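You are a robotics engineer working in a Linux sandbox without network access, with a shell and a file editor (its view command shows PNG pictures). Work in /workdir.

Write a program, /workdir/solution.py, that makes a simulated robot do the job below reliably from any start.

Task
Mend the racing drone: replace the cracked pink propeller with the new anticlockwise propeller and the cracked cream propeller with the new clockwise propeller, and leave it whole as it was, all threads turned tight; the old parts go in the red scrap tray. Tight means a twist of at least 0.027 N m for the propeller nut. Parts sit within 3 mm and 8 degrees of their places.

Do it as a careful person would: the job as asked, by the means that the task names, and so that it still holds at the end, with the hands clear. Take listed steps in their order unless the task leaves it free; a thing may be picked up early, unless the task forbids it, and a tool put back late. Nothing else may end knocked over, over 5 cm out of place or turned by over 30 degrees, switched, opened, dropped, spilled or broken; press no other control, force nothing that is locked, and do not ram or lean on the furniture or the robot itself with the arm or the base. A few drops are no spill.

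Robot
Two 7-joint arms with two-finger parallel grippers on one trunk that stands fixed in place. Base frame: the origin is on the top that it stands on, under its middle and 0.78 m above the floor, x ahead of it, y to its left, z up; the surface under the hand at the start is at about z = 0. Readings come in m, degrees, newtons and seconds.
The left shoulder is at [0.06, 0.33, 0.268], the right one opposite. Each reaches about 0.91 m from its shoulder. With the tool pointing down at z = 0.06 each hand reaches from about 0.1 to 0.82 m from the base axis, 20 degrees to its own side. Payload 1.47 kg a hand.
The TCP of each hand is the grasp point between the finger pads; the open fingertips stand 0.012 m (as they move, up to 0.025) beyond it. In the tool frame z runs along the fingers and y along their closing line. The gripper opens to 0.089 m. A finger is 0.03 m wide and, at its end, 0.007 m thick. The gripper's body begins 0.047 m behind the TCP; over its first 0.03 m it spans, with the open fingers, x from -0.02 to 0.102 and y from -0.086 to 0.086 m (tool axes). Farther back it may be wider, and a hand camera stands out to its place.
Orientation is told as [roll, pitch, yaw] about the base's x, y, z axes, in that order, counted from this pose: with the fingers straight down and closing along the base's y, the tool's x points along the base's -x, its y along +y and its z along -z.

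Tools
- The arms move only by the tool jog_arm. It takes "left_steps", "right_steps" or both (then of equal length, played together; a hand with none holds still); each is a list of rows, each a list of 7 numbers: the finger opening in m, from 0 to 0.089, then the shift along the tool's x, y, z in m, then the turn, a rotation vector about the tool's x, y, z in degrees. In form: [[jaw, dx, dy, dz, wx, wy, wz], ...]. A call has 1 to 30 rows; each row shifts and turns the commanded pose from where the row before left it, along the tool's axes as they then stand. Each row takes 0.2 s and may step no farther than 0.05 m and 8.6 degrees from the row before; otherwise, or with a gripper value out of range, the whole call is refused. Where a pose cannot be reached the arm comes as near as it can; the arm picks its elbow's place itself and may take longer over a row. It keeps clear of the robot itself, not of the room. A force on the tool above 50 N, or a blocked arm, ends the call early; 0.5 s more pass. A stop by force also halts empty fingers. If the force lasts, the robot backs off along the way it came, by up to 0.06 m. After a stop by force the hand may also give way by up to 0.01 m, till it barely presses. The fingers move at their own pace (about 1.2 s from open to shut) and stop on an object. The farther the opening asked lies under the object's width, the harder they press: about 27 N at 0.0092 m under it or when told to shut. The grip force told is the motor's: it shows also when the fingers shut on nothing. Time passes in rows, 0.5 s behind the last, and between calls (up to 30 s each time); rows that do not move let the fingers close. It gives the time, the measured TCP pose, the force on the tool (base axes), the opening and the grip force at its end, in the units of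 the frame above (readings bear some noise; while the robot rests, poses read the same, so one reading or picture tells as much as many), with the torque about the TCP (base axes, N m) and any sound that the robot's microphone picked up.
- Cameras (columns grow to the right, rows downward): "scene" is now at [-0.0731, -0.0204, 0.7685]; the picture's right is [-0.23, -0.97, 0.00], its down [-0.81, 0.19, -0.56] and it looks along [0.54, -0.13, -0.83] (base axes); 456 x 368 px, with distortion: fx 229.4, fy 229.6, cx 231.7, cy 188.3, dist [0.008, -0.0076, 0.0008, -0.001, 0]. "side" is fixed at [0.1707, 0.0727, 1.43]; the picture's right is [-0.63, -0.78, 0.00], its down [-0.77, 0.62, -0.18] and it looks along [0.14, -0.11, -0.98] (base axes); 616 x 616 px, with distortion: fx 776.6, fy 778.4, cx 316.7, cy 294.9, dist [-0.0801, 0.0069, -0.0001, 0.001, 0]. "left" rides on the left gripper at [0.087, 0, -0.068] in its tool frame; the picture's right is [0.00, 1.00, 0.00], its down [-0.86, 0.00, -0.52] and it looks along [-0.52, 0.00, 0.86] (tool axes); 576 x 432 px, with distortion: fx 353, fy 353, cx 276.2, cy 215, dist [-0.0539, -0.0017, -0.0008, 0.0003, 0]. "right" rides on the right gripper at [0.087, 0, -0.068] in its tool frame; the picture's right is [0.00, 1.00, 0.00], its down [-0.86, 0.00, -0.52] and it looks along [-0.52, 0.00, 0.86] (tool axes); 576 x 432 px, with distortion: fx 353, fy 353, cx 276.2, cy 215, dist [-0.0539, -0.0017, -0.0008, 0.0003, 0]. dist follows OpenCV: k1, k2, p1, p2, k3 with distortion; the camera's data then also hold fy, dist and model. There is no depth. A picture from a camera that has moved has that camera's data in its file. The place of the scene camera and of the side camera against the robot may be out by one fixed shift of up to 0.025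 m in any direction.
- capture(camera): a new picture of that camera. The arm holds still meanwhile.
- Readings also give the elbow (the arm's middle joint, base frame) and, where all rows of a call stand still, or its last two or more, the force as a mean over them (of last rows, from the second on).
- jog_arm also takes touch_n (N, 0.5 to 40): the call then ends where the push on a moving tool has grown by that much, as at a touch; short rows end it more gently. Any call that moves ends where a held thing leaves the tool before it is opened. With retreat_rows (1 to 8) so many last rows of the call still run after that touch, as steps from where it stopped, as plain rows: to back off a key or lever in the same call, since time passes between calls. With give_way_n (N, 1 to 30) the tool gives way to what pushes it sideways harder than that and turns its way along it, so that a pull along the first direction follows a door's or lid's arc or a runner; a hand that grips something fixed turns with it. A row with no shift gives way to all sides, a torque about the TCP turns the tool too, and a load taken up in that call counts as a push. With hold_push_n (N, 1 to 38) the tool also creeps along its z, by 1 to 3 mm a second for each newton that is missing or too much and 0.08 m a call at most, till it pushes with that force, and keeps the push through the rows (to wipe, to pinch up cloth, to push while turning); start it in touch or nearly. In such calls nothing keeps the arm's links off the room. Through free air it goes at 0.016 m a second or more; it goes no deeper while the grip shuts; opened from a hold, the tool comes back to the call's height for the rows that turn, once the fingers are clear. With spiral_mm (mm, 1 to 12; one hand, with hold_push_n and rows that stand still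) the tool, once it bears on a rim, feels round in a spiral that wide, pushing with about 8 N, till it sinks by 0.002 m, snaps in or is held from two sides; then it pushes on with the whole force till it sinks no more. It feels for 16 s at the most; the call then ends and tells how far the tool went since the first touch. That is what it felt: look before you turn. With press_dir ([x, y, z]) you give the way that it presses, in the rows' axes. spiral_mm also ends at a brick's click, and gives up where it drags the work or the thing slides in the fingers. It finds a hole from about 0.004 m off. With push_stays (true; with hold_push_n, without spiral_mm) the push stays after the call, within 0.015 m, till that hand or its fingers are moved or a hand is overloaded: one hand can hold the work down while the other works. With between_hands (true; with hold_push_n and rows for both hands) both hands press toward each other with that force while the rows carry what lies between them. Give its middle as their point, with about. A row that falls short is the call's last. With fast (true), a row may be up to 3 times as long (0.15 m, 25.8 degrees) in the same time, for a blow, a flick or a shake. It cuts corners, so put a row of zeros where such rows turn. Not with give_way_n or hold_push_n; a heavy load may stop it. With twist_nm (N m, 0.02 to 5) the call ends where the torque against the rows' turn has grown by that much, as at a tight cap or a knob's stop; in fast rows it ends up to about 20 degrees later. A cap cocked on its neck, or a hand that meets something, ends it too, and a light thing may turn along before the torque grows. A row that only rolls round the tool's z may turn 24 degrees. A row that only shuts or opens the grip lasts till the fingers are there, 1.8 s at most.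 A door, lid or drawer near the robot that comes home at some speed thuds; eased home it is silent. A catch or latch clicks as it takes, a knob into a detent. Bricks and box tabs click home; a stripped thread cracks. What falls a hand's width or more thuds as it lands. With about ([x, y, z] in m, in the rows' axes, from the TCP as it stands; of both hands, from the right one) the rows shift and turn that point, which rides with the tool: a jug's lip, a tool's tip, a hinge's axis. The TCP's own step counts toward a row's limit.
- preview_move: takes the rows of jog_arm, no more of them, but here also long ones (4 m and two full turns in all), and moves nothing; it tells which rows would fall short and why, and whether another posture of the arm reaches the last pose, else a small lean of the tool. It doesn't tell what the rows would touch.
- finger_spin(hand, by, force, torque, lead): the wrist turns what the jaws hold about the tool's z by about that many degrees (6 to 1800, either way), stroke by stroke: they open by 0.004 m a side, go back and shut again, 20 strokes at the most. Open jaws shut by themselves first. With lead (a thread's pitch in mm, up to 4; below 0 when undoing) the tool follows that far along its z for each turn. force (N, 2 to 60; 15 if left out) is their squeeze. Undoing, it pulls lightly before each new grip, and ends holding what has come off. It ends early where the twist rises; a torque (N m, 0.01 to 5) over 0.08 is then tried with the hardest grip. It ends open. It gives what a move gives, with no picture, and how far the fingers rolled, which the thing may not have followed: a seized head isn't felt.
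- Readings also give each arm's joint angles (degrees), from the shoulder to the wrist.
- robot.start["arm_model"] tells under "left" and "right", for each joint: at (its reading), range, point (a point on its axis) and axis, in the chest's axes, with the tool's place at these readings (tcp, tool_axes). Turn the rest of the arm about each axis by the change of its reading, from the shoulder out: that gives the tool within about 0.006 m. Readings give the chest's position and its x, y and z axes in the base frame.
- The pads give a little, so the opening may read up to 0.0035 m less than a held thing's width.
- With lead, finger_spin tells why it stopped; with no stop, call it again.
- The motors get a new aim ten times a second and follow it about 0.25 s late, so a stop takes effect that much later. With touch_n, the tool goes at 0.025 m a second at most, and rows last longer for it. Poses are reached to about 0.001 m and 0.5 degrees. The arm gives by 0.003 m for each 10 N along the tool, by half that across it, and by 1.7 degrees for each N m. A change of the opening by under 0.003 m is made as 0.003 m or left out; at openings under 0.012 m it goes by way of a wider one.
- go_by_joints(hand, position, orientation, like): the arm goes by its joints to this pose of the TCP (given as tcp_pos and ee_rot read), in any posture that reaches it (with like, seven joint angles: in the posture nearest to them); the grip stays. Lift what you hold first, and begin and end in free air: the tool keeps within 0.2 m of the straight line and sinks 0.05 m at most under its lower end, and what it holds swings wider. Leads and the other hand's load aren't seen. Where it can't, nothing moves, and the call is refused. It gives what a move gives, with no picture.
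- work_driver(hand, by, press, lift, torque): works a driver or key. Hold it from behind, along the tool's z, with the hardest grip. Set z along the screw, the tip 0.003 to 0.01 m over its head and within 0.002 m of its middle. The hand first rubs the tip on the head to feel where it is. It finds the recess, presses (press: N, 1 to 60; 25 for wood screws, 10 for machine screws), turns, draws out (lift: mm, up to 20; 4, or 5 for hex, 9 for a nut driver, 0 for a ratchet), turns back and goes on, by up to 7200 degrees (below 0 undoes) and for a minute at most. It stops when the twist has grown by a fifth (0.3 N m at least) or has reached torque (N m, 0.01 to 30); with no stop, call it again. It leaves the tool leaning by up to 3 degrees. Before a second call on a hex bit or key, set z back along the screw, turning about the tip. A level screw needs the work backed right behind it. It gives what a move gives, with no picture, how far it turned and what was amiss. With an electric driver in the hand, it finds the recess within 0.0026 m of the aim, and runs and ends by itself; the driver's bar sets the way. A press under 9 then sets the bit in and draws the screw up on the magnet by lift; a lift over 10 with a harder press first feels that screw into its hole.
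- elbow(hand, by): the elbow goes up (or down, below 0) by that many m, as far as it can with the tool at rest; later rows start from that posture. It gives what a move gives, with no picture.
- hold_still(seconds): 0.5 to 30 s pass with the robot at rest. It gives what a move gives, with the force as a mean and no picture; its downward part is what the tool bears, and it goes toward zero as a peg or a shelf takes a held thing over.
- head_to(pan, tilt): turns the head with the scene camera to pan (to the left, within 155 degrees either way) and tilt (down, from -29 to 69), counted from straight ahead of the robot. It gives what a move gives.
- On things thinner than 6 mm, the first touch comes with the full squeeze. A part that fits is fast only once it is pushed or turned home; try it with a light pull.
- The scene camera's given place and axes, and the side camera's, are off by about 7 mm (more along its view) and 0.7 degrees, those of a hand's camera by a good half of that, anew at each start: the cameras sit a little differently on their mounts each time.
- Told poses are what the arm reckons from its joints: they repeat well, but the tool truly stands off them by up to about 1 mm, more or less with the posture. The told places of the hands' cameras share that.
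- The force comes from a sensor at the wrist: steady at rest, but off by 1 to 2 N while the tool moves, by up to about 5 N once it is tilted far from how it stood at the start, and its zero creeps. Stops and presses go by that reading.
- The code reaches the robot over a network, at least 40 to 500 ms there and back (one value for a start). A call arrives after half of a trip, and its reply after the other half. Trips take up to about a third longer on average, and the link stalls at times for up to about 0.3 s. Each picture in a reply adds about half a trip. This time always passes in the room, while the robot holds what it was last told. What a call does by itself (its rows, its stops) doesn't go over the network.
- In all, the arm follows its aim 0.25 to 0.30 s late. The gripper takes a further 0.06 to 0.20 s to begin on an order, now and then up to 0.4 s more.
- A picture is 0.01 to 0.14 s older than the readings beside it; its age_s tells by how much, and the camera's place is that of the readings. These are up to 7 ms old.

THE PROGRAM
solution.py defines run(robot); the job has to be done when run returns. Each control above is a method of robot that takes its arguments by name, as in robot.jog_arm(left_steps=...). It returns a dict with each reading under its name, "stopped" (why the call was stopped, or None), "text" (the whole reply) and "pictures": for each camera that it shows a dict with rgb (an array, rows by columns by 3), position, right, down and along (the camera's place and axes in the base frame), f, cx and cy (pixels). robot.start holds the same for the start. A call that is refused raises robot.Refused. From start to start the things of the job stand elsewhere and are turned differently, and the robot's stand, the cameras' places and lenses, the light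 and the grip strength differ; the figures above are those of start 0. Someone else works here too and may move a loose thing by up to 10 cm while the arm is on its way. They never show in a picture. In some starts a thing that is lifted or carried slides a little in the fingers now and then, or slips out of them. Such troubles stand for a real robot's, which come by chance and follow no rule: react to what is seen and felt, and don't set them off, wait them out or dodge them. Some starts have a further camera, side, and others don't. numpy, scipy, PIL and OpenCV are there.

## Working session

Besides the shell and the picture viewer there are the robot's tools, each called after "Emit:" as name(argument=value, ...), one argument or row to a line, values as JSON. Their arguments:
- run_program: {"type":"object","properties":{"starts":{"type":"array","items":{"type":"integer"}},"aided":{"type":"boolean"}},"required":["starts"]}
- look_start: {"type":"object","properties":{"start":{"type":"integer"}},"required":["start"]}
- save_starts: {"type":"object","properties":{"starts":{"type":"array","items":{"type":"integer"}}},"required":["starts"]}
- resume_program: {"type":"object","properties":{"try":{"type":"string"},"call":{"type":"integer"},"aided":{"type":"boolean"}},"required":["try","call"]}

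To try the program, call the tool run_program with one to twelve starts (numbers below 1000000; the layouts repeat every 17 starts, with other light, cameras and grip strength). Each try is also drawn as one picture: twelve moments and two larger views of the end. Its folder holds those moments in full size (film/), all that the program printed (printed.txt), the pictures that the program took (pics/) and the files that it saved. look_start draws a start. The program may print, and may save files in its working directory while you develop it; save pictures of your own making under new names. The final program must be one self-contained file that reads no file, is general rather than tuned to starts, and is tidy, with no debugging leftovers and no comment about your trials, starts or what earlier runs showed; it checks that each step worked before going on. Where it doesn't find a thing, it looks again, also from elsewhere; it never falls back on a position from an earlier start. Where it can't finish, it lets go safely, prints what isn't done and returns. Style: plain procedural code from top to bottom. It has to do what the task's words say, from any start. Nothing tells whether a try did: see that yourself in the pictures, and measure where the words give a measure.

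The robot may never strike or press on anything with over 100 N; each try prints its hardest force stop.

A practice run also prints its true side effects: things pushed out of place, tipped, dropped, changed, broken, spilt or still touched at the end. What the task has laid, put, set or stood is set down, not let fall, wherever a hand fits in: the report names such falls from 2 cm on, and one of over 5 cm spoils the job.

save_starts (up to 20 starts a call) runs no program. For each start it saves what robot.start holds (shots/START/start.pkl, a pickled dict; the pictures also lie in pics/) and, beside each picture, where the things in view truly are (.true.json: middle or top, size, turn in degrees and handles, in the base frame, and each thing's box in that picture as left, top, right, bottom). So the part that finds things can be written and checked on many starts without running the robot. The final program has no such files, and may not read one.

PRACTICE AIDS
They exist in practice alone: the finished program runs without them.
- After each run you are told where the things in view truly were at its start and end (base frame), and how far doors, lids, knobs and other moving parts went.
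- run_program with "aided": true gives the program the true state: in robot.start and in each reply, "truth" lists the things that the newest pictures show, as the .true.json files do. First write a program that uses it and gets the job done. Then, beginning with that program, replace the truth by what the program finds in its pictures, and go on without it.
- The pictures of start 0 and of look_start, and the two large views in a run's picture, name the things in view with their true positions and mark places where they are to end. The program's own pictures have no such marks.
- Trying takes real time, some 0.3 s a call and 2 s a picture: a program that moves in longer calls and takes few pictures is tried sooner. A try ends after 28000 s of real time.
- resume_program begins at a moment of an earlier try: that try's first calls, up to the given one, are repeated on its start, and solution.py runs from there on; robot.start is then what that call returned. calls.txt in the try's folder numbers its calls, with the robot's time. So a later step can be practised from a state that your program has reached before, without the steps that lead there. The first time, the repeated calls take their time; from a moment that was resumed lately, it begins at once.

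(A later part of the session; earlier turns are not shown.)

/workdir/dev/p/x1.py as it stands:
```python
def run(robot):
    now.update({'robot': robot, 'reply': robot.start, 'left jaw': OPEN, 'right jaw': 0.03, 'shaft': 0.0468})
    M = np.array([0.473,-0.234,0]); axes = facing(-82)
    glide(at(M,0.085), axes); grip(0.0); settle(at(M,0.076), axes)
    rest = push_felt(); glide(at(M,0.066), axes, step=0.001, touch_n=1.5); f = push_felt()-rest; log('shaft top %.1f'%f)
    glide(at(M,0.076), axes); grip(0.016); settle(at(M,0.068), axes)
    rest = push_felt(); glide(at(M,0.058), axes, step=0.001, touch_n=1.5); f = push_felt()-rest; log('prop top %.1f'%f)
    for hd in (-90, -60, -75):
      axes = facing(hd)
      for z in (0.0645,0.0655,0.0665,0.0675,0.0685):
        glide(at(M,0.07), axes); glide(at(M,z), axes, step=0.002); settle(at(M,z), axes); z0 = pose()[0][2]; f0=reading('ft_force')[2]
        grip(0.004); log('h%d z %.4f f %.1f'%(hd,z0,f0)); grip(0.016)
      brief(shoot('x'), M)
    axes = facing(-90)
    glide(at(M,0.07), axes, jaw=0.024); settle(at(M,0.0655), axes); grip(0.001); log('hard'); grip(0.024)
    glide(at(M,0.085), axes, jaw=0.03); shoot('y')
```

```bash
cd /workdir && cat dev/r/d_find.py dev/r/z_dbg.py
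```

```text
# ---------------------------------------------------------------- finding things

def look(camera='right'):
    picture = now['robot'].capture(camera=camera)['pictures'][camera]
    return placed(picture, now['mount'] if camera == 'right' else np.zeros(6))


def level(above):
    """A height counted from the end of the motors' shafts."""
    return now['shaft'] + above


def along_drone(aft, across, height=0.0):
    return aft * unit(now['aft']) + across * unit(now['aft'] + 90) + up(height)


def beside_drone(aft, across):
    """A place counted from midway between the two motors; across is positive toward the far side."""
    return (now['pink'] + now['cream']) / 2 + along_drone(aft, across)


def parking():
    """The free place on the mat where a nut waits."""
    return beside_drone(0.004, -0.065)


def withdraw():
    """Rises over the drone; that high, the arm stays in front of the shelf."""
    if here()[2] < level(0.07):
        move(at(here(), max(here()[2], level(0.045))), step=0.02)
        move(at([min(here()[0], now['pink'][0]), here()[1]], level(0.08)), step=0.02)


def overhead(point, height):
    """A picture from straight above the point."""
    withdraw()
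    axes = facing(bearing(point), 31)
    swing(at(point, height) - axes @ LENS, axes)
    return look()


def find_mat():
    for pan in (None, -15, 15, -40):
        if pan is not None:
            order('head_to', pan=pan, tilt=56)
        middle, _, sides = find_patch(look('scene'), 'blue', np.array([0.4, -0.1, MAT]), 0.55)
        if sides[0] > 0.2:
            return middle
    raise Setback('the repair mat is not to be seen')


def find_drone(around, cracked=False):
    """Finds the motors on the drone's left by the propellers: pink at the tail, cream at the nose."""
    for shift in ((-0.04, 0.02, 0), (-0.06, -0.06, 0), (-0.06, 0.10, 0), (-0.12, 0.02, 0), (0.02, 0.02, 0)):
        picture = overhead(around + shift, 0.34)
        stars = {kind: find_stars(picture, kind, at(around + shift, SEAT), 0.22) for kind in ROOM}
        for pair in ((pink, cream) for pink in stars['pink'] for cream in stars['cream']):
            (pink, _, _), (cream, _, _) = pair
            if abs(gap(pink, cream) - WHEELBASE) > 0.012:
                continue
            across = TRACK * unit(direction(pink - cream) + 90)
            for side in (1, -1):
                if not any(gap(hub + side * across, star[0]) < 0.015
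                           for kind, hub in (('pink', pink), ('cream', cream)) for star in stars[kind]):
                    continue
                if not cracked or side == 1 and all(cracks(picture, *star[:2]) > 0.032 for star in pair):
                    now['pink'], now['cream'] = (at(hub - (side < 0) * across, 0.0) for hub in (pink, cream))
                    now['aft'] = direction(pink - cream)
                    return
    raise Setback('the drone is not to be seen with its cracked propellers toward the right arm')


def calibrate():
    """Finds how the hand camera really sits, from one motor seen from all round."""
    grip(0.03)
    pictures = []
    for turn, shaft in ((135, (0.02, 0, 0.17)), (135, (0, 0, 0.05)), (45, (0, 0, 0.05)), (-45, (0, 0, 0.05)),
                        (-135, (0, 0, 0.05)), (-90, (0.05, 0.06, 0.08)), (-90, (0.05, -0.06, 0.08)),
                        (-90, (0.07, 0, 0.15))):
        axes = facing(bearing(now['cream']) + turn)
        swing(at(now['cream'], SHAFT) - axes @ shaft, axes)
        pictures.append(look())
        if find_wheel(pictures[-1], now['cream'], 0.025)[1] < 0.24:
            raise Setback('the motor is no longer where it was')

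    def misses(unknown):
        motor = at(unknown[6:], WHEEL)
        views = [placed(picture, unknown[:6]) for picture in pictures]
        errors = [(pixels(view, motor) - spot) * np.linalg.norm(motor - view['eye']) / view['f']
                  for view, spot in zip(views, spots)]
        return np.r_[np.ravel(errors) / 0.0004, unknown[:3] / 0.005, unknown[3:6] / 0.008]

    unknown = np.r_[np.zeros(6), now['cream'][:2]]
    for reach in (0.018, 0.003):
        views = [placed(picture, unknown[:6]) for picture in pictures]
        spots = [pixels(view, find_wheel(view, unknown[6:], reach)[0]) for view in views]
        unknown = least_squares(misses, unknown, loss='soft_l1', x_scale=0.001).x
    if np.sum(np.abs(misses(unknown)[:-6]) > 3) > 2:
        raise Setback('the views of the motor do not agree')
    now['mount'], now['cream'] = unknown[:6], at(unknown[6:], 0.0)


def see_motor(kind, picture, reach=0.015, least=0.26):
    """Updates the motor's place; tells whether it is in the picture."""
    place, score = find_wheel(picture, now[kind], reach)
    if score > least:
        now[kind] = at(place, 0.0)
    return score > least


def see_blade(kind, picture):
    """Where a blade on the motor points; None if it carries no propeller."""
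    stars = find_stars(picture, kind, at(now[kind], SEAT), 0.008)
    return stars[0][1] if stars else None


def work_heading(kind):
    """The middle of the wrist's strokes, in which the hand camera keeps off the drone."""
    return bearing(now[kind]) - 95


def visit(kind):
    """Hovers over the motor, updates its place and tells where a blade points."""
    for turn in (0, 30, -30, 0):
        axes, expected = facing(work_heading(kind) + turn), now[kind]
        if gap(here(), expected) > 0.02:
            withdraw()
            swing(at(expected, level(0.08)), axes)
            glide(at(expected, level(0.043)), axes, jaw=0.03, step=0.005, touch_n=3)
        else:
            move(at(expected, level(0.043)), axes, jaw=0.03, step=0.01)
        picture = look()
        if not see_motor(kind, picture):
            find_drone(beside_drone(0.03, TRACK / 2))
        elif gap(now[kind], expected) < 0.01:
            return see_blade(kind, picture)
    raise Setback('the %s motor is not to be seen' % kind)


def find_tray():
    for place in ((0.0, -0.22), (0.04, -0.36), (-0.06, -0.10), (0.0, 0.42)):
        guess = at(beside_drone(*place), RIM)
        middle, _, sides = find_patch(overhead(guess, 0.34), 'red', guess, 0.3)
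        if sides[0] > 0.07:
            now['tray'] = middle
            return
    raise Setback('the red scrap tray is not to be seen')


def in_tray(point):
    return gap(point, now['tray']) < 0.055


def find_loose(kind, places, wanted):
    """A propeller off the other motors, at a wanted place: its middle, a blade and the eye that saw it."""
    motors = [now[other] + along_drone(0, across) for other in ROOM for across in (0, TRACK)
              if other != kind or across]
    for place in places:
        picture = overhead(at([min(place[0], now['pink'][0]), place[1]], 0.0), 0.36)
        for hub, blade, _ in find_stars(picture, kind, at(picture['eye'], PEG), 0.22):
            if wanted(hub) and all(gap(hub, motor) > 0.03 for motor in motors):
                return hub, blade, picture['eye']
    raise Setback('the loose %s propeller is not to be seen' % kind)


def round_about(place):
    return [place + along_drone(*shift) for shift in ((0, 0), (-0.04, 0.10), (-0.04, -0.10), (0.04, 0.20), (0, -0.20))]


def see_nut():
    """Middle and axis of the loose nut; searches the mat if it is not where it was left."""
    guess, ruled_out = now['loose nut'], []
    for shift in ((0, 0), (0.04, -0.04), (-0.04, 0.03), (0.04, 0.05), (-0.03, -0.05), (0, 0.10), (0, 0)):
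        withdraw()
        swing(at(guess, level(0.08)), facing(bearing(guess) + 45))
        pictures = []
        for turn in (45, -45, -135):
            axes = facing(bearing(guess) + turn)
            if glide(at(guess, level(0.03)) - 0.01 * axes[:, 0], axes, jaw=0.03, step=0.005, touch_n=4):
                break
            pictures.append(look())
        else:
            middle, axis, score = find_nut(pictures, guess, 0.012)
            if score > 0.6:
                now['loose nut'] = at(middle, 0.0)
                return middle, axis
        place = now['loose nut'] + along_drone(*shift)
        guess = find_nut([overhead(place, 0.24)], place, 0.15, ruled_out)[0]
        ruled_out.append(guess)
    raise Setback('the nut is not to be seen')


import pickle, sys, traceback
say = print
def print(*a):
    with open('log.txt', 'a') as f: say(*a, file=f)
def fmt(v):
    if isinstance(v, np.ndarray): return str(np.round(v, 4).tolist())
    if isinstance(v, (tuple, list)): return '(' + ', '.join(fmt(x) for x in v) + ')'
    if isinstance(v, (float, np.floating)): return '%.4g' % v
    if isinstance(v, dict): return 'pic'
    return str(v)
def state():
    r = now['reply']
    return 't%.0f c%d %s h%.0f w%.4f F%s T%.2f' % (r['t'], now.get('calls', 0), r['right_tcp_pos'], wrap(heading_of(pose()[1])), r['right_width'], r['right_ft_force'], r['right_torque'][2])
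_order = order
def order(control, **arguments):
    s = _order(control, **arguments); r = now['reply']
    now['calls'] = now.get('calls', 0) + 1
    heard = [l for l in r['text'].split('\n') if 'heard' in l]
    if s and 'changed by' not in s or heard:
        print('    !!', state(), control, (s or '')[:90], heard)
    return s
def look(camera='right'):
    r = now['robot'].capture(camera=camera); now['calls'] = now.get('calls', 0) + 1
    pic = dict(r['pictures'][camera]); pic['truth'] = r.get('truth'); now['truth'] = r.get('truth') or []
    now['shots'] = now.get('shots', 0) + 1
    f = sys._getframe(1)
    while f.f_code.co_name in ('overhead', 'wrapped', '<listcomp>'): f = f.f_back
    pic['mount'] = now['mount']; pic['reading'] = {k: v for k, v in now['reply'].items() if k not in ('pictures', 'truth', 'arm_model')}
    pic['now'] = {k: v for k, v in now.items() if k not in ('robot', 'reply', 'truth')}
    pickle.dump(pic, open('%03d_%s.pkl' % (now['shots'], f.f_code.co_name), 'wb'))
    return placed(pic, now['mount'] if camera == 'right' else np.zeros(6))
def near(point, words, rad=0.03):
    return ['%s %s y%s t%s' % (t['name'][:14], t['centre'], t.get('yaw'), t.get('tilt')) for t in now.get('truth', []) if 'centre' in t and any(w in t['name'] for w in words) and gap(t['centre'], point) < rad]
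def traced(name, extra=None, enter=False):
    fn = globals()[name]
    def wrapped(*a, **k):
        if enter: print('==', name, fmt(a), state())
        r = fn(*a, **k)
        if not enter: print('  ', name, fmt(r) if r is not None else '', extra(a, r) if extra else state())
        return r
    globals()[name] = wrapped
for _n in ('survey', 'remove_nut', 'scrap_prop', 'fit_prop', 'fit_nut', 'let_go'): traced(_n, enter=True)
for _n in ('touch', 'feel_round', 'feel_top', 'turn_rotor', 'take_prop', 'pick_nut', 'park_nut', 'block'): traced(_n)
traced('calibrate', lambda a, r: fmt(now['mount']))
traced('find_drone', lambda a, r: fmt((now['pink'], now['cream'], now['aft'])))
traced('find_tray', lambda a, r: fmt(now['tray']))
traced('find_loose', lambda a, r: near(r[0], ['propeller']))
traced('find_hub', lambda a, r: 'guess %s %s' % (fmt(a[1]), near(r[0], ['wise', 'cracked'], 0.02)))
traced('find_nut', lambda a, r: '#%d %s' % (now['shots'], near(r[0], ['propeller nut'], 0.03)))
traced('see_motor', lambda a, r: '#%d %s %s' % (now['shots'], fmt(now[a[0]][:2]), near(now[a[0]], ['motor', 'prop'], 0.02)))
_run = run
def run(robot):
    try:
        if 'TEST' in globals(): return TEST(robot)
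        _run(robot)
        overhead(beside_drone(-0.03, -0.06), 0.4)
        print('END', state()); print('\n'.join(near(parking(), ['prop'], 0.4)))
    except Exception as e:
        print(traceback.format_exc()); say('FAILED', repr(e))
```

```bash
cd /workdir && cat dev/r/e_task.py
```

```text
# ---------------------------------------------------------------- the left hand as a post

def stow_left():
    point, axes = np.array([0.2, 0.55, 0.25]), facing(-30)
    if not go_by_joints('left', point, axes):
        glide(pose('left')[0] + (0, 0.12, 0.03), hand='left')
        if not go_by_joints('left', point, axes):
            raise Setback('the left arm finds no way aside')


def block(kind):
    """Stands the left fingers between two blades."""
    room = ROOM[kind]
    axes = facing(now['aft'] + room['hand'][0], *room['hand'][1:])
    point = at(now[kind] + 0.056 * unit(now['aft'] + room['post']), level(-0.018)) - 0.025 * axes[:, 2]
    for shift in ((0, 0, 0), (-0.02, 0.08, -0.02), (-0.04, -0.02, -0.02), (-0.04, 0.03, -0.02), (0, 0.12, -0.01)):
        wait = point + along_drone(*np.add(room['wait'], shift))
        if go_by_joints('left', wait, axes, room['like']):
            now['way back'] = [point - 0.02 * axes[:, 2] + up(0.04), wait]
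            if (glide(now['way back'][0], axes, 'left', jaw=0.0)
                    or glide(point, axes, 'left', step=0.005, touch_n=4)
                    or np.linalg.norm(pose('left')[0] - point) > 0.005):
                break
            return
    raise Setback('the left hand does not get between the blades')


def unblock():
    if now['way back']:
        for point in now['way back']:
            glide(point, hand='left', step=0.02)
        now['way back'] = []
        stow_left()


def turn_rotor(kind, wanted):
    """Turns the motor by its nut or shaft till a blade points as wanted; tells whether it has a nut."""
    blade = visit(kind)
    if blade is None:
        raise Setback('the %s motor carries no propeller' % kind)
    error = wrap(wanted - blade, 120)
    move(at(now[kind], level(0.04)), facing(work_heading(kind) - error / 2), jaw=0.024)
    if touch(at(now[kind], level(0.0187)), force=4, step=0.004) and here()[2] > level(0.021):
        raise Setback('the fingers do not get down to the %s nut' % kind)
    width = grip(0.001)
    jog(twist(0.001, -error, 8, 0))
    grip(0.024)
    blade = visit(kind)
    if width < 0.004 or blade is None or abs(wrap(wanted - blade, 120)) > 25:
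        raise Setback('the %s propeller does not turn with its motor' % kind)
    return width > 0.007


# ---------------------------------------------------------------- nuts

def twist(jaw, angle, pace, pitch=PITCH):
    """Rows that turn clockwise by angle and follow the thread."""
    count = max(1, int(np.ceil(abs(angle) / pace)))
    return [row(jaw, (0, 0, pitch * angle / 360 / count), (0, 0, angle / count))] * count


def regrip(jaw, point, heading):
    """Rows that let go of the nut, turn back and take it again."""
    origin, axes = aim()
    turn = wrap(heading_of(pose()[1]) - heading)
    count = int(abs(turn) // 24.001) + 1
    return ([row(NUT_OPEN), row(NUT_OPEN, axes.T @ (point - origin))]
            + [row(NUT_OPEN, turn=(0, 0, np.clip(turn / count, -24, 24)))] * count
            + [row(NUT_OPEN, turn=(0, 0, 0.1)), row(jaw)])


def check_nut():
    if not 0.007 < reading('width') < 0.0105:
        raise Setback('there is no nut between the fingers')


def feel_top(kind):
    """The height of what stands highest on the motor, by a touch with the shut fingers."""
    move(at(now[kind], level(0.034)), jaw=0.0)
    grip(0.0)
    felt = touch(at(now[kind], level(0.019)))
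    height = here()[2] - TIPS
    move(at(now[kind], level(0.034)))
    if not felt:
        raise Setback('the %s shaft is not to be felt' % kind)
    return height


def put_nut_down(point, axes):
    """Lowers the nut till it touches the mat, the TCP then being near point, and lets go."""
    move(at(point, level(0.038)), axes, step=0.02)
    move(point + up(0.008), axes, step=0.015)
    touch(point - up(0.004), axes)
    now['load'], now['loose nut'] = None, parking()
    grip(0.024)
    move(at(here(), level(0.03)), step=0.015)


def park_nut():
    move(at(here(), level(0.038)), step=0.004)
    put_nut_down(at(parking(), MAT + 0.027), facing(bearing(parking()) - 65))


def remove_nut(kind):
    if now['attempt'] == 0:
        now['loose nut'] = parking()
        visit(kind)
        now['shaft'] = feel_top(kind)
    if not turn_rotor(kind, now['aft'] + ROOM[kind]['post'] + 60):
        return
    block(kind)
    for stroke in range(32):
        grasp = at(now[kind], level(0.0187 + min(0.0002 * stroke, 0.001)))
        jaw, pace = (0.0, 8) if stroke < 2 or stroke > 20 else (NUT_SHUT, 24)
        if stroke == 0:
            move(grasp, step=0.005)
        jog(regrip(jaw, grasp, work_heading(kind) - 60) + twist(jaw, -120, pace))
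        check_nut()
        if stroke >= 18:
            rest = push_felt()
            glide(here() + up(0.0025), step=0.001)
            if rest - push_felt() < 1.0:
                now['load'] = 'nut'
                park_nut()
                unblock()
                return
            glide(grasp, step=0.001)
    raise Setback('the %s nut does not come off' % kind)


def pick_nut(middle, axes, aside=0.0):
    """Takes the nut off the mat, that far aside from the middle of the fingers."""
    point = at(middle, MAT + 0.0255) + aside * axes[:, 0]
    move(at(point, level(0.03)), axes, jaw=0.02)
    touch(point + up(0.006), axes, step=0.005) or touch(point, axes)
    if here()[2] > point[2] + 0.003:
        raise Setback('the fingers do not get down to the loose nut')
    grip(NUT_SHUT)
    check_nut()
    now['load'], height = 'nut', here()[2]
    move(at(here(), level(0.038)), step=0.01)
    return height


def fetch_nut():
    """Picks up the nut upright, after righting it if need be; tells its foot's depth under the TCP."""
    tipped = False
    for _ in range(7):
        middle, axis = see_nut()
        for kind in ROOM:
            if gap(middle, now[kind]) < 0.08:
                turn_rotor(kind, direction(middle - now[kind]) + 60)
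                withdraw()
                swing(at(middle, level(0.08)), facing(bearing(middle) - 65))
        free, tipping = bearing(middle) - 65, bearing(parking()) + 85
        if axis[2] > 0.5:
            return pick_nut(middle, facing(free)) - MAT
        # Held at the fingers' corner and tipped by 60 degrees, it falls over by a quarter turn.
        top = free if axis[2] < -0.5 else direction(axis)
        if tipped and abs(wrap(top - tipping)) > 135:
            top += 180
        backward = abs(wrap(top - free)) > 97
        held = np.array([-0.0115, 0, pick_nut(middle, facing(top + 180 * backward), 0.0115) - FLAT])
        axes = facing(bearing(parking()) - 162) if backward else facing(tipping, 60)
        move(at(parking(), level(0.038)), facing(heading_of(axes)), step=0.02)
        put_nut_down(at(parking(), FLAT + 0.001) - axes @ held, axes)
        move(at(parking(), level(0.05)), facing(heading_of(axes)))
        tipped = axis[2] < -0.5
    raise Setback('the nut does not stand upright')


def start_nut(kind):
    """Sets the nut on the shaft and gives it a first turn."""
    foot = fetch_nut()
    axes = facing(work_heading(kind) + 60)
    move(at(now[kind], level(0.038)), axes, step=0.02)
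    if not see_motor(kind, look()):
        raise Setback('the %s motor is no longer where it was' % kind)
    block(kind)
    for shift in (0.0, 0.0, 0.003, -0.003):
        place = now[kind] + shift * axes[:, 0]
        move(at(place, level(foot + 0.005)), axes, step=0.004)
        touch(at(place, level(foot - 0.009)), axes)
        if here()[2] > level(foot - 0.0025):
            feel_round(0.0018)
        if level(foot - 0.007) < here()[2] < level(foot - 0.0025):
            now['load'] = None
            jog(twist(NUT_SHUT, 120, 24))
            now[kind] = at(here(), 0.0)
            see_motor(kind, look(), 0.004, 0.18)
            return
    raise Setback('the nut does not go on the %s shaft' % kind)


def fit_nut(kind):
    if turn_rotor(kind, now['aft'] + ROOM[kind]['post'] + 60):
        free_strokes = 0
        block(kind)
        move(at(now[kind], level(0.0205)), step=0.005)
    else:
        free_strokes = 14
        start_nut(kind)
    resisted = 0
    for stroke in range(30):
        grasp = at(now[kind], level(max(0.0187, 0.0205 - 0.0003 * stroke)))
        if stroke < free_strokes:
            jog(regrip(NUT_SHUT, grasp, work_heading(kind) + 60) + twist(NUT_SHUT, 120, 24))
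        else:
            jog(regrip(0.0, grasp, work_heading(kind) + 60))
            resisted = resisted + 1 if jog(twist(0.0, 120, 4), twist_nm=0.035) else 0
        check_nut()
        if resisted == 2:
            break
    grip(0.024)
    move(at(now[kind], level(0.043)), step=0.01)
    unblock()
    if resisted < 2:
        raise Setback('the %s nut does not get tight' % kind)
    if visit(kind) is None or feel_top(kind) > level(0.0015):
        raise Setback('the %s nut is not down on its propeller' % kind)


# ---------------------------------------------------------------- propellers

def prop_grip(hub, blade, tilt=0.0, deep=0.007):
    """The pose in which one finger meets the tip of this blade, and the other the two other blades."""
    axes = facing(blade + 90, tilt)
    return hub + 0.025 * unit(blade) - deep * axes[:, 2], axes


def take_prop(point, axes):
    move(point + up(0.025), axes, jaw=OPEN)
    touch(point, axes, force=2, step=0.002)
    if here()[2] > point[2] + 0.005 or not 0.076 < grip(PROP_SHUT) < 0.085:
        raise Setback('the fingers do not get hold of the propeller')
    now['load'] = 'propeller'


def put_prop_down(place, axes):
    move(at(place, level(0.023)), axes, step=0.025)
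    move(at(place, level(-0.008)), axes, step=0.01)
    touch(at(place, MAT + 0.012), axes)
    now['load'], now['loose propeller'] = None, at(place, 0.0)
    grip(OPEN)
    move(at(place, level(0.08)))


def reaching(hub, blade):
    """The grip of a propeller with the least lean that the arm can reach, and that lean."""
    for tilt in range(0, 41, 2):
        point, axes = prop_grip(hub, blade, tilt)
        if np.linalg.norm(point + up(0.03) - 0.24 * axes[:, 2] - SHOULDER['right']) < 0.722:
            return point, axes, tilt
    raise Setback('the propeller is out of reach')


def pick_prop(kind, hub, blade, eye):
    """Picks up a propeller that was seen from eye; tells the lean of the hand."""
    heading, middle = bearing(hub), beside_drone(0, TRACK / 2)
    if gap(hub, middle) < 0.2:
        heading += np.clip(wrap(direction(hub - middle) - heading) + (0, 90, -90)[now['attempt'] % 3], -100, 100)
    blade = heading - 90 + wrap(blade - heading + 90, 120)
    point, axes, _ = reaching(hub, blade)
    swing(point + up(0.10) - 0.03 * unit(bearing(hub)), axes)
    glide(point + up(0.045), axes, jaw=OPEN, step=0.005, touch_n=3)
    picture = look()
    stars = find_stars(picture, kind, hub, 0.03)
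    if not stars:
        raise Setback('the %s propeller is no longer where it was' % kind)
    # Its height is where the two lines of sight cross.
    sights = np.column_stack([hub - eye, picture['eye'] - stars[0][0]])
    height = (eye + sights[:, 0] * np.linalg.lstsq(sights, picture['eye'] - eye, rcond=None)[0][0])[2]
    height = PEG if abs(height - PEG) < 0.009 and now['loose propeller'] is None else max(FLAT, height - 0.003)
    hub = picture['eye'] - sights[:, 1] * (picture['eye'][2] - height) / sights[2, 1]
    top, score = find_hub(picture, hub + up(0.0025), 0.007)
    point, axes, tilt = reaching(at(top, height) if score > 0.13 else hub, blade + wrap(stars[0][1] - blade, 120))
    take_prop(at(point, max(point[2], MAT + 0.0135)), axes)
    move(here() + up(0.025), step=0.003)
    withdraw()
    return tilt


def pull_prop(kind, blade):
    """Pulls the propeller off its shaft."""
    wanted = now['aft'] + ROOM[kind]['blade']
    if abs(wrap(blade - wanted, 120)) > 35:
        turn_rotor(kind, wanted)
    point, axes = prop_grip(at(now[kind], level(-0.012)), wanted, deep=0.01)
    move(at(parking(), level(0.06)))
    swing(at(parking(), level(0.06)), axes)
    move(at(point, level(0.045)), axes, jaw=OPEN)
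    picture = look()
    blade = see_blade(kind, picture) if see_motor(kind, picture) else None
    if blade is None:
        raise Setback('the %s propeller is no longer where it was' % kind)
    seat = at(now[kind], level(-0.012))
    take_prop(*prop_grip(seat, wanted + wrap(blade - wanted, 120), deep=0.01))
    move(*prop_grip(seat, wanted, deep=0.01), step=0.002)
    move(at(here(), level(0.023)), step=0.002)
    move(here() + along_drone(-0.03, -0.07), step=0.02)


def scrap_prop(kind):
    find_tray()
    blade = visit(kind)
    if blade is not None:
        pull_prop(kind, blade)
    else:
        last = parking() if now['loose propeller'] is None else now['loose propeller']
        hub, blade, eye = find_loose(kind, round_about(last), lambda hub: gap(hub, last) < 0.25)
        if in_tray(hub):
            return
        pick_prop(kind, hub, blade, eye)
        move(at(parking(), level(0.08)), facing(0), step=0.025)
    for _ in range(4):
        move(at(now['tray'], level(0.023)), facing(0), step=0.025)
        middle, turn, sides = find_patch(look(), 'red', now['tray'], 0.2)
        centred, now['tray'] = gap(middle, now['tray']) < 0.012, middle
        if centred and abs(sides - TRAY_SIDE).max() < 0.015:
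            break
    else:
        raise Setback('the red scrap tray is no longer where it was')
    put_prop_down(now['tray'], facing(wrap(turn, 90)))
    if not any(in_tray(star[0]) for star in find_stars(look(), kind, at(now['tray'], FLAT + 0.005), 0.05, 0.55)):
        raise Setback('the cracked %s propeller is not in the tray' % kind)


def thread_prop(kind, tilt):
    """Brings the held propeller over the shaft and lowers it on."""
    point, axes = prop_grip(at(now[kind], level(0.014)), now['aft'] + ROOM[kind]['blade'], tilt)
    side = beside_drone(-0.01, -0.08)
    move(at(side, level(0.08)), axes, step=0.025)
    move(at(side, point[2]), axes, step=0.005, touch_n=4)
    move(point + along_drone(0, -0.025), axes, step=0.005, touch_n=4)
    move(point, axes, step=0.005, touch_n=4)
    hub = axes @ (0, -0.0243, 0.0073)       # from the TCP
    for _ in range(5):
        picture = look()
        if not see_motor(kind, picture):
            raise Setback('the %s motor is no longer where it was' % kind)
        top, score = find_hub(picture, here() + hub + up(0.0025), 0.008)
        if score > 0.13:
            hub = at(top - here(), hub[2])
        move(at(here(), level(0.012) - hub[2]), axes, step=0.003)
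        move(at(now[kind], level(0.012)) - hub, axes, step=0.003)
        touch(at(now[kind], level(-0.012)) - hub, axes)
        if here()[2] + hub[2] > level(-0.004):
            landed = here()[2]
            feel_round(0.002)
            if here()[2] > max(landed - 0.004, level(-0.004) - hub[2]):
                hub[2] = level(0.004) - here()[2]       # it rests on the shaft's end
                continue
        touch(here() - up(0.012), axes, force=3)
        now['load'], now['loose propeller'] = None, now[kind]
        grip(OPEN)
        move(here() + up(0.03), step=0.01)
        return
    raise Setback('the new %s propeller does not go on its shaft' % kind)


def fit_prop(kind):
    if visit(kind) is None:
        now['snapped'] = False
        places = [beside_drone(*place) for place in ((0.07, 0.43), (0.0, 0.52), (0.04, 0.30), (-0.08, 0.40))]
        if now['loose propeller'] is not None:
            places = round_about(now['loose propeller']) + places
        found = find_loose(kind, places, lambda hub: gap(hub, now['tray']) > TRAY_SIDE / 2)
        thread_prop(kind, pick_prop(kind, *found))
        if visit(kind) is None:
            raise Setback('the new %s propeller is not on its motor' % kind)
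    for force in (14, 22, 30):
        move(at(now[kind], level(0.035)), jaw=0.0105)
        grip(0.0105)
        touch(at(now[kind], level(0.008)), force=force)
        grip(0.03)
        blade = visit(kind)
        if now['snapped']:
            break
    turn_rotor(kind, (blade or 0.0) + 50)       # only a propeller that is home follows its motor


# ---------------------------------------------------------------- the job

def survey(_):
    grip(0.0)
    find_drone(find_mat(), cracked=True)
    calibrate()


def let_go():
    """Sets down what is held and takes both hands out of the drone."""
    try:
        if now['load'] == 'nut':
            park_nut()
        elif now['load']:
            withdraw()
            move(at(beside_drone(0.03, -0.125), level(0.08)), facing(-60), step=0.025)
            put_prop_down(beside_drone(0.03, -0.125), facing(-60))
    except Setback:
        now['load'] = None
    grip(OPEN if now['right jaw'] > 0.05 else 0.024)
    glide(at(here(), max(here()[2], level(0.045))), step=0.01)
    unblock()


def run(robot):
    now.clear()
    now.update({'robot': robot, 'reply': robot.start, 'mount': np.zeros(6), 'shaft': SHAFT,
                'load': None, 'snapped': False, 'way back': []})
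    for hand in SHOULDER:
        now[hand + ' aim'], now[hand + ' jaw'] = pose(hand), min(OPEN, float(reading('width', hand)))
    steps = [('finding the drone', survey, None)]
    for kind in ROOM:
        steps += [('taking off the %s nut' % kind, remove_nut, kind),
                  ('scrapping the cracked %s propeller' % kind, scrap_prop, kind),
                  ('fitting the new %s propeller' % kind, fit_prop, kind),
                  ('tightening the %s nut' % kind, fit_nut, kind)]
    try:
        stow_left()
        while steps:
            name, step, kind = steps[0]
            now['loose propeller'] = None
            for now['attempt'] in range(5):
                try:
                    step(kind)
                    break
                except (Setback, robot.Refused) as setback:
                    print('While %s: %s.' % (name, setback))
                    let_go()
            else:
                raise Setback('five attempts have failed')
            steps.pop(0)
        withdraw()
        move(at(parking(), level(0.12)))
        print('Both propellers are replaced and their nuts are tight.')
    except (Setback, robot.Refused) as trouble:
        print('Stopped: %s. Not done: %s.' % (trouble, '; '.join(step[0] for step in steps) or 'moving clear'))
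```

```bash
cd /workdir && ls runs | tail -8; cut -c1-215 runs/039_start126/log.txt | grep -v "see_motor True" | head -150; cat dev/x1.py; cat dev/common.py
```

```text
036_start129
037_start119
038_start14
038_start16
038_start3
038_start8
039_start123
039_start126
== survey (None) t3 c1 [0.4232, -0.481, 0.2703] h-180 w0.0889 F[-0.2, -0.1, -0.1] T0.00
   find_drone  ([0.4691, -0.282, 0.0], [0.3362, -0.286, 0.0], 1.733)
   calibrate  [0.0014, -0.0028, -0.0063, -0.0042, -0.0062, -0.0002]
== remove_nut (pink) t38 c22 [0.325, -0.2167, 0.1967] h-81 w0.0301 F[0.4, 0.1, 0.6] T0.00
   touch True t51 c28 [0.4721, -0.2832, 0.0712] h-89 w0.0000 F[0.6, 0.0, 0.7] T0.00
   feel_top 0.0471 t52 c29 [0.4719, -0.2834, 0.0812] h-89 w0.0000 F[0.0, 0.2, 0.3] T0.00
   touch False t58 c33 [0.4719, -0.2836, 0.0659] h-77 w0.0241 F[0.2, 0.3, 0.5] T0.00
   turn_rotor True t65 c38 [0.4716, -0.2825, 0.0901] h-88 w0.0304 F[0.1, 0.2, 0.2] T0.00
   block  t73 c41 [0.4715, -0.283, 0.0898] h-88 w0.0304 F[0.2, 0.1, 0.5] T0.00
   touch True t262 c68 [0.4111, -0.3502, 0.0283] h-68 w0.0080 F[0.1, -0.2, 0.5] T0.00
   park_nut  t265 c70 [0.4104, -0.3501, 0.0771] h-68 w0.0234 F[0.2, -0.1, 0.4] T-0.01
== scrap_prop (pink) t272 c73 [0.4104, -0.3499, 0.0769] h-68 w0.0234 F[0.0, 0.0, 0.4] T-0.01
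   find_tray  [0.2972, -0.5541, 0.025]
   touch False t298 c86 [0.4939, -0.273, 0.0456] h114 w0.0889 F[0.2, -0.1, 0.6] T0.00
   take_prop  t300 c87 [0.4931, -0.2731, 0.0459] h114 w0.0808 F[-1.7, -0.5, 1.9] T-0.01
    !! t305 c89 [0.4904, -0.2677, 0.0701] h128 w0.0808 F[0.0, 0.2, 0.5] T0.00 jog_arm  ['heard: pop']
   touch True t319 c95 [0.2971, -0.5543, 0.0198] h-0 w0.0808 F[-0.4, -0.1, 1.1] T-0.02
== fit_prop (pink) t322 c98 [0.2966, -0.5534, 0.1268] h-0 w0.0889 F[-0.2, 0.0, 0.4] T0.00
   find_loose ([0.5153, 0.2282, 0.024], -2.258, [0.4626, 0.1487, 0.364]) ['anticlockwise  [0.527, 0.221, 0.024] y-100.0 t0']
   find_hub ([0.5165, 0.2275, 0.0265], 0.2851) guess [0.5142, 0.2258, 0.0265] ['anticlockwise  [0.527, 0.221, 0.024] y-100.0 t0']
   touch False t349 c110 [0.5417, 0.2262, 0.0316] h88 w0.0886 F[0.0, -0.1, 0.6] T-0.01
   take_prop  t351 c111 [0.5417, 0.2262, 0.0318] h88 w0.0805 F[0.1, -0.1, 1.0] T-0.01
   find_hub ([0.4702, -0.2815, 0.0625], 0.2621) guess [0.4707, -0.2818, 0.0625] ['anticlockwise  [0.482, -0.281, 0.06] y-60.0 t1']
   touch True t382 c122 [0.4915, -0.2688, 0.0437] h128 w0.0805 F[-0.1, 0.0, 0.8] T0.00
   touch True t384 c123 [0.4916, -0.2688, 0.0436] h128 w0.0805 F[0.2, -0.2, 1.4] T0.00
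    !! t408 c133 [0.4739, -0.283, 0.0633] h-89 w0.0105 F[-1.1, -0.3, 3.3] T0.00 jog_arm stopped in row 28 (right hand): the force on the tool changed by as much as was asked; the ['heard: snap']
   touch True t408 c133 [0.4739, -0.283, 0.0633] h-89 w0.0105 F[-1.1, -0.3, 3.3] T0.00
   touch False t418 c140 [0.4709, -0.2825, 0.0662] h-113 w0.0245 F[0.0, 0.2, 0.4] T0.00
   turn_rotor False t426 c145 [0.4707, -0.2821, 0.0895] h-88 w0.0301 F[0.1, 0.2, 0.4] T0.00
== fit_nut (pink) t426 c145 [0.4707, -0.2821, 0.0895] h-88 w0.0301 F[0.1, 0.2, 0.4] T0.00
   touch False t432 c149 [0.4702, -0.2829, 0.066] h-99 w0.0241 F[0.1, 0.0, 0.7] T0.00
   turn_rotor False t439 c154 [0.4701, -0.2826, 0.0896] h-88 w0.0301 F[0.1, 0.0, 0.5] T0.00
   find_nut ([0.4105, -0.3505, 0.007], [0.0, 0.0, 1.0], 0.8973) #31 ['propeller nut [0.411, -0.351, 0.007] y-9.0 t0']
   touch False t463 c165 [0.4101, -0.3502, 0.0339] h-68 w0.0199 F[0.1, 0.0, 0.9] T0.00
   touch False t465 c166 [0.4103, -0.3503, 0.0284] h-68 w0.0199 F[-0.1, -0.1, 0.5] T0.00
   pick_nut 0.0284 t473 c168 [0.4104, -0.3504, 0.0855] h-68 w0.0080 F[0.1, 0.1, 0.7] T0.00
   block  t483 c173 [0.4687, -0.2826, 0.0846] h-29 w0.0080 F[0.1, 0.0, 0.6] T0.00
   touch True t488 c175 [0.4693, -0.2828, 0.0674] h-28 w0.0080 F[-0.1, 0.0, 0.8] T0.00
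    !! t641 c199 [0.4659, -0.2839, 0.0661] h-137 w0.0080 F[-0.6, -0.8, 0.7] T-0.01 jog_arm stopped in row 29 (right hand): the torque grew by the amount asked; the commanded pose is []
    !! t646 c201 [0.4671, -0.2841, 0.0661] h-33 w0.0088 F[-0.1, 0.0, 0.6] T0.01 jog_arm stopped in row 3 (right hand): the torque grew by the amount asked; the commanded pose is  []
   touch True t667 c211 [0.4646, -0.2806, 0.071] h-89 w0.0000 F[-0.3, 0.4, 0.9] T0.00
   feel_top 0.0469 t668 c212 [0.4653, -0.2795, 0.0813] h-89 w0.0000 F[-0.1, 0.2, 0.6] T0.00
== remove_nut (cream) t668 c212 [0.4653, -0.2795, 0.0813] h-89 w0.0000 F[-0.1, 0.2, 0.6] T0.00
   touch True t682 c220 [0.3309, -0.2835, 0.0711] h-86 w0.0000 F[0.1, 0.6, 0.7] T0.00
   feel_top 0.047 t683 c221 [0.3312, -0.2838, 0.0813] h-86 w0.0000 F[-0.3, 0.1, 0.4] T0.00
   touch False t690 c225 [0.3309, -0.2832, 0.0649] h-79 w0.0241 F[-0.2, 0.3, 0.6] T0.00
   turn_rotor True t696 c230 [0.3316, -0.2836, 0.0902] h-86 w0.0304 F[-0.1, 0.4, 0.7] T-0.01
   block  t706 c233 [0.3316, -0.2836, 0.09] h-86 w0.0304 F[-0.4, 0.2, 0.6] T-0.01
   touch True t875 c260 [0.4036, -0.3464, 0.0281] h-68 w0.0080 F[-0.6, 0.3, 1.3] T0.01
   park_nut  t879 c262 [0.404, -0.3465, 0.0768] h-68 w0.0234 F[-0.4, 0.1, 0.7] T0.00
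== scrap_prop (cream) t888 c265 [0.404, -0.3465, 0.0765] h-68 w0.0234 F[-0.2, 0.2, 0.9] T0.00
   find_tray  [0.2974, -0.5535, 0.025]
   touch False t911 c278 [0.3195, -0.3059, 0.0461] h-25 w0.0886 F[0.1, 0.1, 1.0] T0.01
   take_prop  t913 c279 [0.3195, -0.3059, 0.0464] h-25 w0.0791 F[-1.5, -0.1, 4.1] T0.03
    !! t917 c281 [0.3204, -0.3069, 0.0697] h-23 w0.0791 F[0.0, 0.5, 0.7] T-0.01 jog_arm  ['heard: pop']
While scrapping the cracked cream propeller: the red scrap tray is no longer where it was.
== let_go () t927 c290 [0.3206, -0.5558, 0.0705] h0 w0.0791 F[-0.2, 0.6, 0.5] T0.00
   touch True t943 c296 [0.4322, -0.406, 0.0217] h-60 w0.0791 F[-0.1, 0.3, 1.1] T0.01
== scrap_prop (cream) t948 c300 [0.4309, -0.4069, 0.1268] h-60 w0.0889 F[-0.6, 0.6, 0.6] T-0.01
   find_tray  [0.2973, -0.5529, 0.025]
   find_loose ([0.4518, -0.3947, 0.024], 209.3, [0.4323, -0.4081, 0.3643]) ['cracked cream  [0.463, -0.388, 0.009] y-101.0 t0']
   find_hub ([0.4527, -0.3963, 0.0136], 0.1708) guess [0.45, -0.393, 0.0136] ['cracked cream  [0.463, -0.388, 0.009] y-101.0 t0']
   touch True t975 c314 [0.4311, -0.4084, 0.0175] h-60 w0.0889 F[-0.8, 0.7, 1.3] T-0.01
   take_prop  t977 c315 [0.432, -0.4085, 0.0214] h-60 w0.0791 F[-2.3, 1.4, 8.9] T-0.02
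While scrapping the cracked cream propeller: the red scrap tray is no longer where it was.
== let_go () t994 c327 [0.3221, -0.5551, 0.0704] h-0 w0.0788 F[-0.4, 0.7, 0.4] T0.00
   touch True t1008 c333 [0.4316, -0.4067, 0.0216] h-60 w0.0788 F[-0.3, 0.5, 0.8] T0.00
== scrap_prop (cream) t1013 c337 [0.4303, -0.406, 0.1264] h-60 w0.0889 F[-0.2, 0.3, 0.6] T-0.01
   find_tray  [0.298, -0.5533, 0.025]
   find_loose ([0.449, -0.3931, 0.024], 86.03, [0.432, -0.4075, 0.3647]) ['cracked cream  [0.462, -0.386, 0.009] y-105.0 t0']
   find_hub ([0.4508, -0.393, 0.0114], 0.1654) guess [0.4488, -0.3906, 0.0114] ['cracked cream  [0.462, -0.386, 0.009] y-105.0 t0']
   touch False t1040 c351 [0.4284, -0.4033, 0.0177] h-64 w0.0886 F[0.0, 0.9, 1.0] T-0.01
   take_prop  t1042 c352 [0.4295, -0.4036, 0.0214] h-64 w0.0788 F[-2.5, 1.2, 9.8] T-0.02
While scrapping the cracked cream propeller: the red scrap tray is no longer where it was.
== let_go () t1059 c364 [0.324, -0.5553, 0.0704] h-0 w0.0788 F[-0.6, 0.5, 0.6] T0.00
   touch True t1072 c370 [0.4315, -0.4065, 0.0217] h-60 w0.0788 F[-0.1, 0.8, 0.7] T0.00
== scrap_prop (cream) t1078 c374 [0.4308, -0.4062, 0.1267] h-60 w0.0889 F[-0.4, 0.6, 0.6] T-0.01
   find_tray  [0.2972, -0.5533, 0.025]
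   find_loose ([0.4513, -0.3942, 0.024], 89.37, [0.4327, -0.4083, 0.3642]) ['cracked cream  [0.462, -0.388, 0.009] y-101.0 t0']
   find_hub ([0.4361, -0.3942, 0.0476], 0.0879) guess [0.4431, -0.3953, 0.0476] []
   touch False t1105 c388 [0.4216, -0.4082, 0.0526] h-60 w0.0886 F[-0.3, 0.7, 0.8] T0.00
While scrapping the cracked cream propeller: the fingers do not get hold of the propeller.
== let_go () t1106 c389 [0.4216, -0.4082, 0.0526] h-60 w0.0717 F[-0.3, 0.6, 1.0] T0.00
== scrap_prop (cream) t1110 c391 [0.4214, -0.4081, 0.0925] h-60 w0.0886 F[-0.4, 0.5, 0.8] T-0.01
   find_tray  [0.2972, -0.5532, 0.025]
   find_loose ([0.4321, -0.3657, 0.024], 90.21, [0.4331, -0.4078, 0.3648]) ['cracked cream  [0.442, -0.357, 0.007] y-100.0 t0']
   find_hub ([0.4319, -0.3643, 0.0095], 0.1348) guess [0.4302, -0.3646, 0.0095] ['cracked cream  [0.442, -0.357, 0.007] y-100.0 t0']
   touch False t1140 c407 [0.4537, -0.377, 0.0178] h60 w0.0889 F[-0.4, 1.0, 0.7] T0.00
   take_prop  t1142 c408 [0.4569, -0.3781, 0.0209] h60 w0.0791 F[0.5, -1.6, 7.8] T-0.03
While scrapping the cracked cream propeller: the red scrap tray is no longer where it was.
== let_go () t1158 c420 [0.3227, -0.5554, 0.0695] h-0 w0.0788 F[-0.1, 0.5, 0.5] T0.00
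   touch True t1174 c426 [0.4307, -0.4066, 0.023] h-60 w0.0788 F[-0.8, 0.5, 1.6] T0.00
Stopped: five attempts have failed. Not done: scrapping the cracked cream propeller; fitting the new cream propeller; tightening the cream nut.
END t1181 c432 [0.3297, -0.3417, 0.2971] h-3 w0.0889 F[0.6, 0.3, 0.9] T-0.03
clockwise prop [0.454, -0.098, 0.035] y-90.0 t0
anticlockwise  [0.475, -0.279, 0.035] y-51.0 t0
anticlockwise  [0.325, -0.094, 0.035] y-90.0 t0
propeller nut [0.464, -0.104, 0.041] y-90.0 t0
propeller nut [0.465, -0.282, 0.041] y-26.0 t0
propeller nut [0.328, -0.106, 0.041] y-90.0 t0
propeller nut [0.404, -0.348, 0.007] y-7.0 t0
cracked pink p [0.29, -0.54, 0.008] y170.0 t0
cracked cream  [0.455, -0.405, 0.009] y140.0 t0
exec(open('dev/common.py').read())
print('mat')
for p in pics('_scene'):
    m=find_patch(p,'blue',np.array([0.4,0,0.0]),0.6); t=truth(p,'cracked cream propeller')
    print(p['name'],np.round(m[0],3),round(m[1]),np.round(m[2],3), np.round(m[0]-t[0]['centre'],3) if t else '')
print('tray')
for pat in ('_trayscene_pink','_tray_pink','_tray_cream','_scrapped_cream'):
  for p in pics(pat):
    t=truth(p,'red scrap tray')
    g=at(t[0]['centre'],0.025) if t else np.array([.3,-.5,.025])
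    m=find_patch(p,'red',g,0.25)
    print(p['name'],np.round((m[0]-g)*1e3),round(wrap(m[1]-t[0]['yaw'],90)) if t else '',np.round(m[2],3))
print('survey')
for p in pics('_survey'):
    p=placed(p,np.zeros(6)); c=at(p['eye'],0.035); out=[]
    t0=time.time()
    for kind in ('pink','cream'):
        for h,b,s in find_stars(p,kind,c,0.2,0.35):
            t=things(p,'propeller',h); t=[x for x in t if 'nut' not in x['name']]
            out.append('%s %s e%.0f s%.2f c%.3f'%(kind,t[0]['name'][:5] if t else None,1e3*gap(true_prop(t[0])[0],h) if t else -1,s,cracks(p,h,b)))
    print(p['name'],' | '.join(out),'%.1fs'%(time.time()-t0))
exec(open('dev/w1.py').read().split("if __name__")[0])
sys.path.insert(0,'dev'); from mont import mont
exec(open('dev/p/dbg.py').read().split("def things")[1].split("def brief")[0].join(['def things','']))
offs=pickle.load(open('dev/offs.pkl','rb'))
def rot(g,a): return g@Rotation.from_euler('z',a,degrees=True).as_matrix().T
def pics(pattern,runs='runs/03[056]_*'):
    for run in sorted(glob.glob(runs)):
        for f in sorted(glob.glob(run+'/*'+pattern+'.pkl')):
            p=load(f); p['name']=run[-3:]+'/'+f.split('/')[-1][:-4]
            yield placed(p,offs[run] if 'scene' not in f else np.zeros(6))
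def show(p,g,label=None):
    im=colours(p,g).astype(np.uint8).transpose(1,0,2)[::-1,:,::-1].copy()
    cv2.putText(im,label or p['name'],(2,10),0,0.35,(0,255,255),1)
    return im
HUB_R=(0.003,0.006)
exec(open('dev/q/see1.py').read())
NAMES = {'pink': ('cracked pink propeller', 'anticlockwise propeller'), 'cream': ('cracked cream propeller', 'clockwise propeller')}
MOTOR = {'pink': 'rear left motor', 'cream': 'front left motor'}
def stats(name,rows):
    a=np.array(rows); print(name,len(a),'mean',np.round(a.mean(0),1),'sd',np.round(a.std(0),1),'min',np.round(a.min(0),2))
np.set_printoptions(linewidth=250,suppress=True)
BLADES={'pink':(0,117,231),'cream':(0,120,240)}
HUB_H=0.0055
MAT=0.003
NUT_PARTS = (((0.0058, -0.0037), (0.0058, -0.003)), ((0.0044, -0.003), (0.0044, 0.0018), (0.0037, 0.0037)))
exec(open('dev/q/see2.py').read())
```

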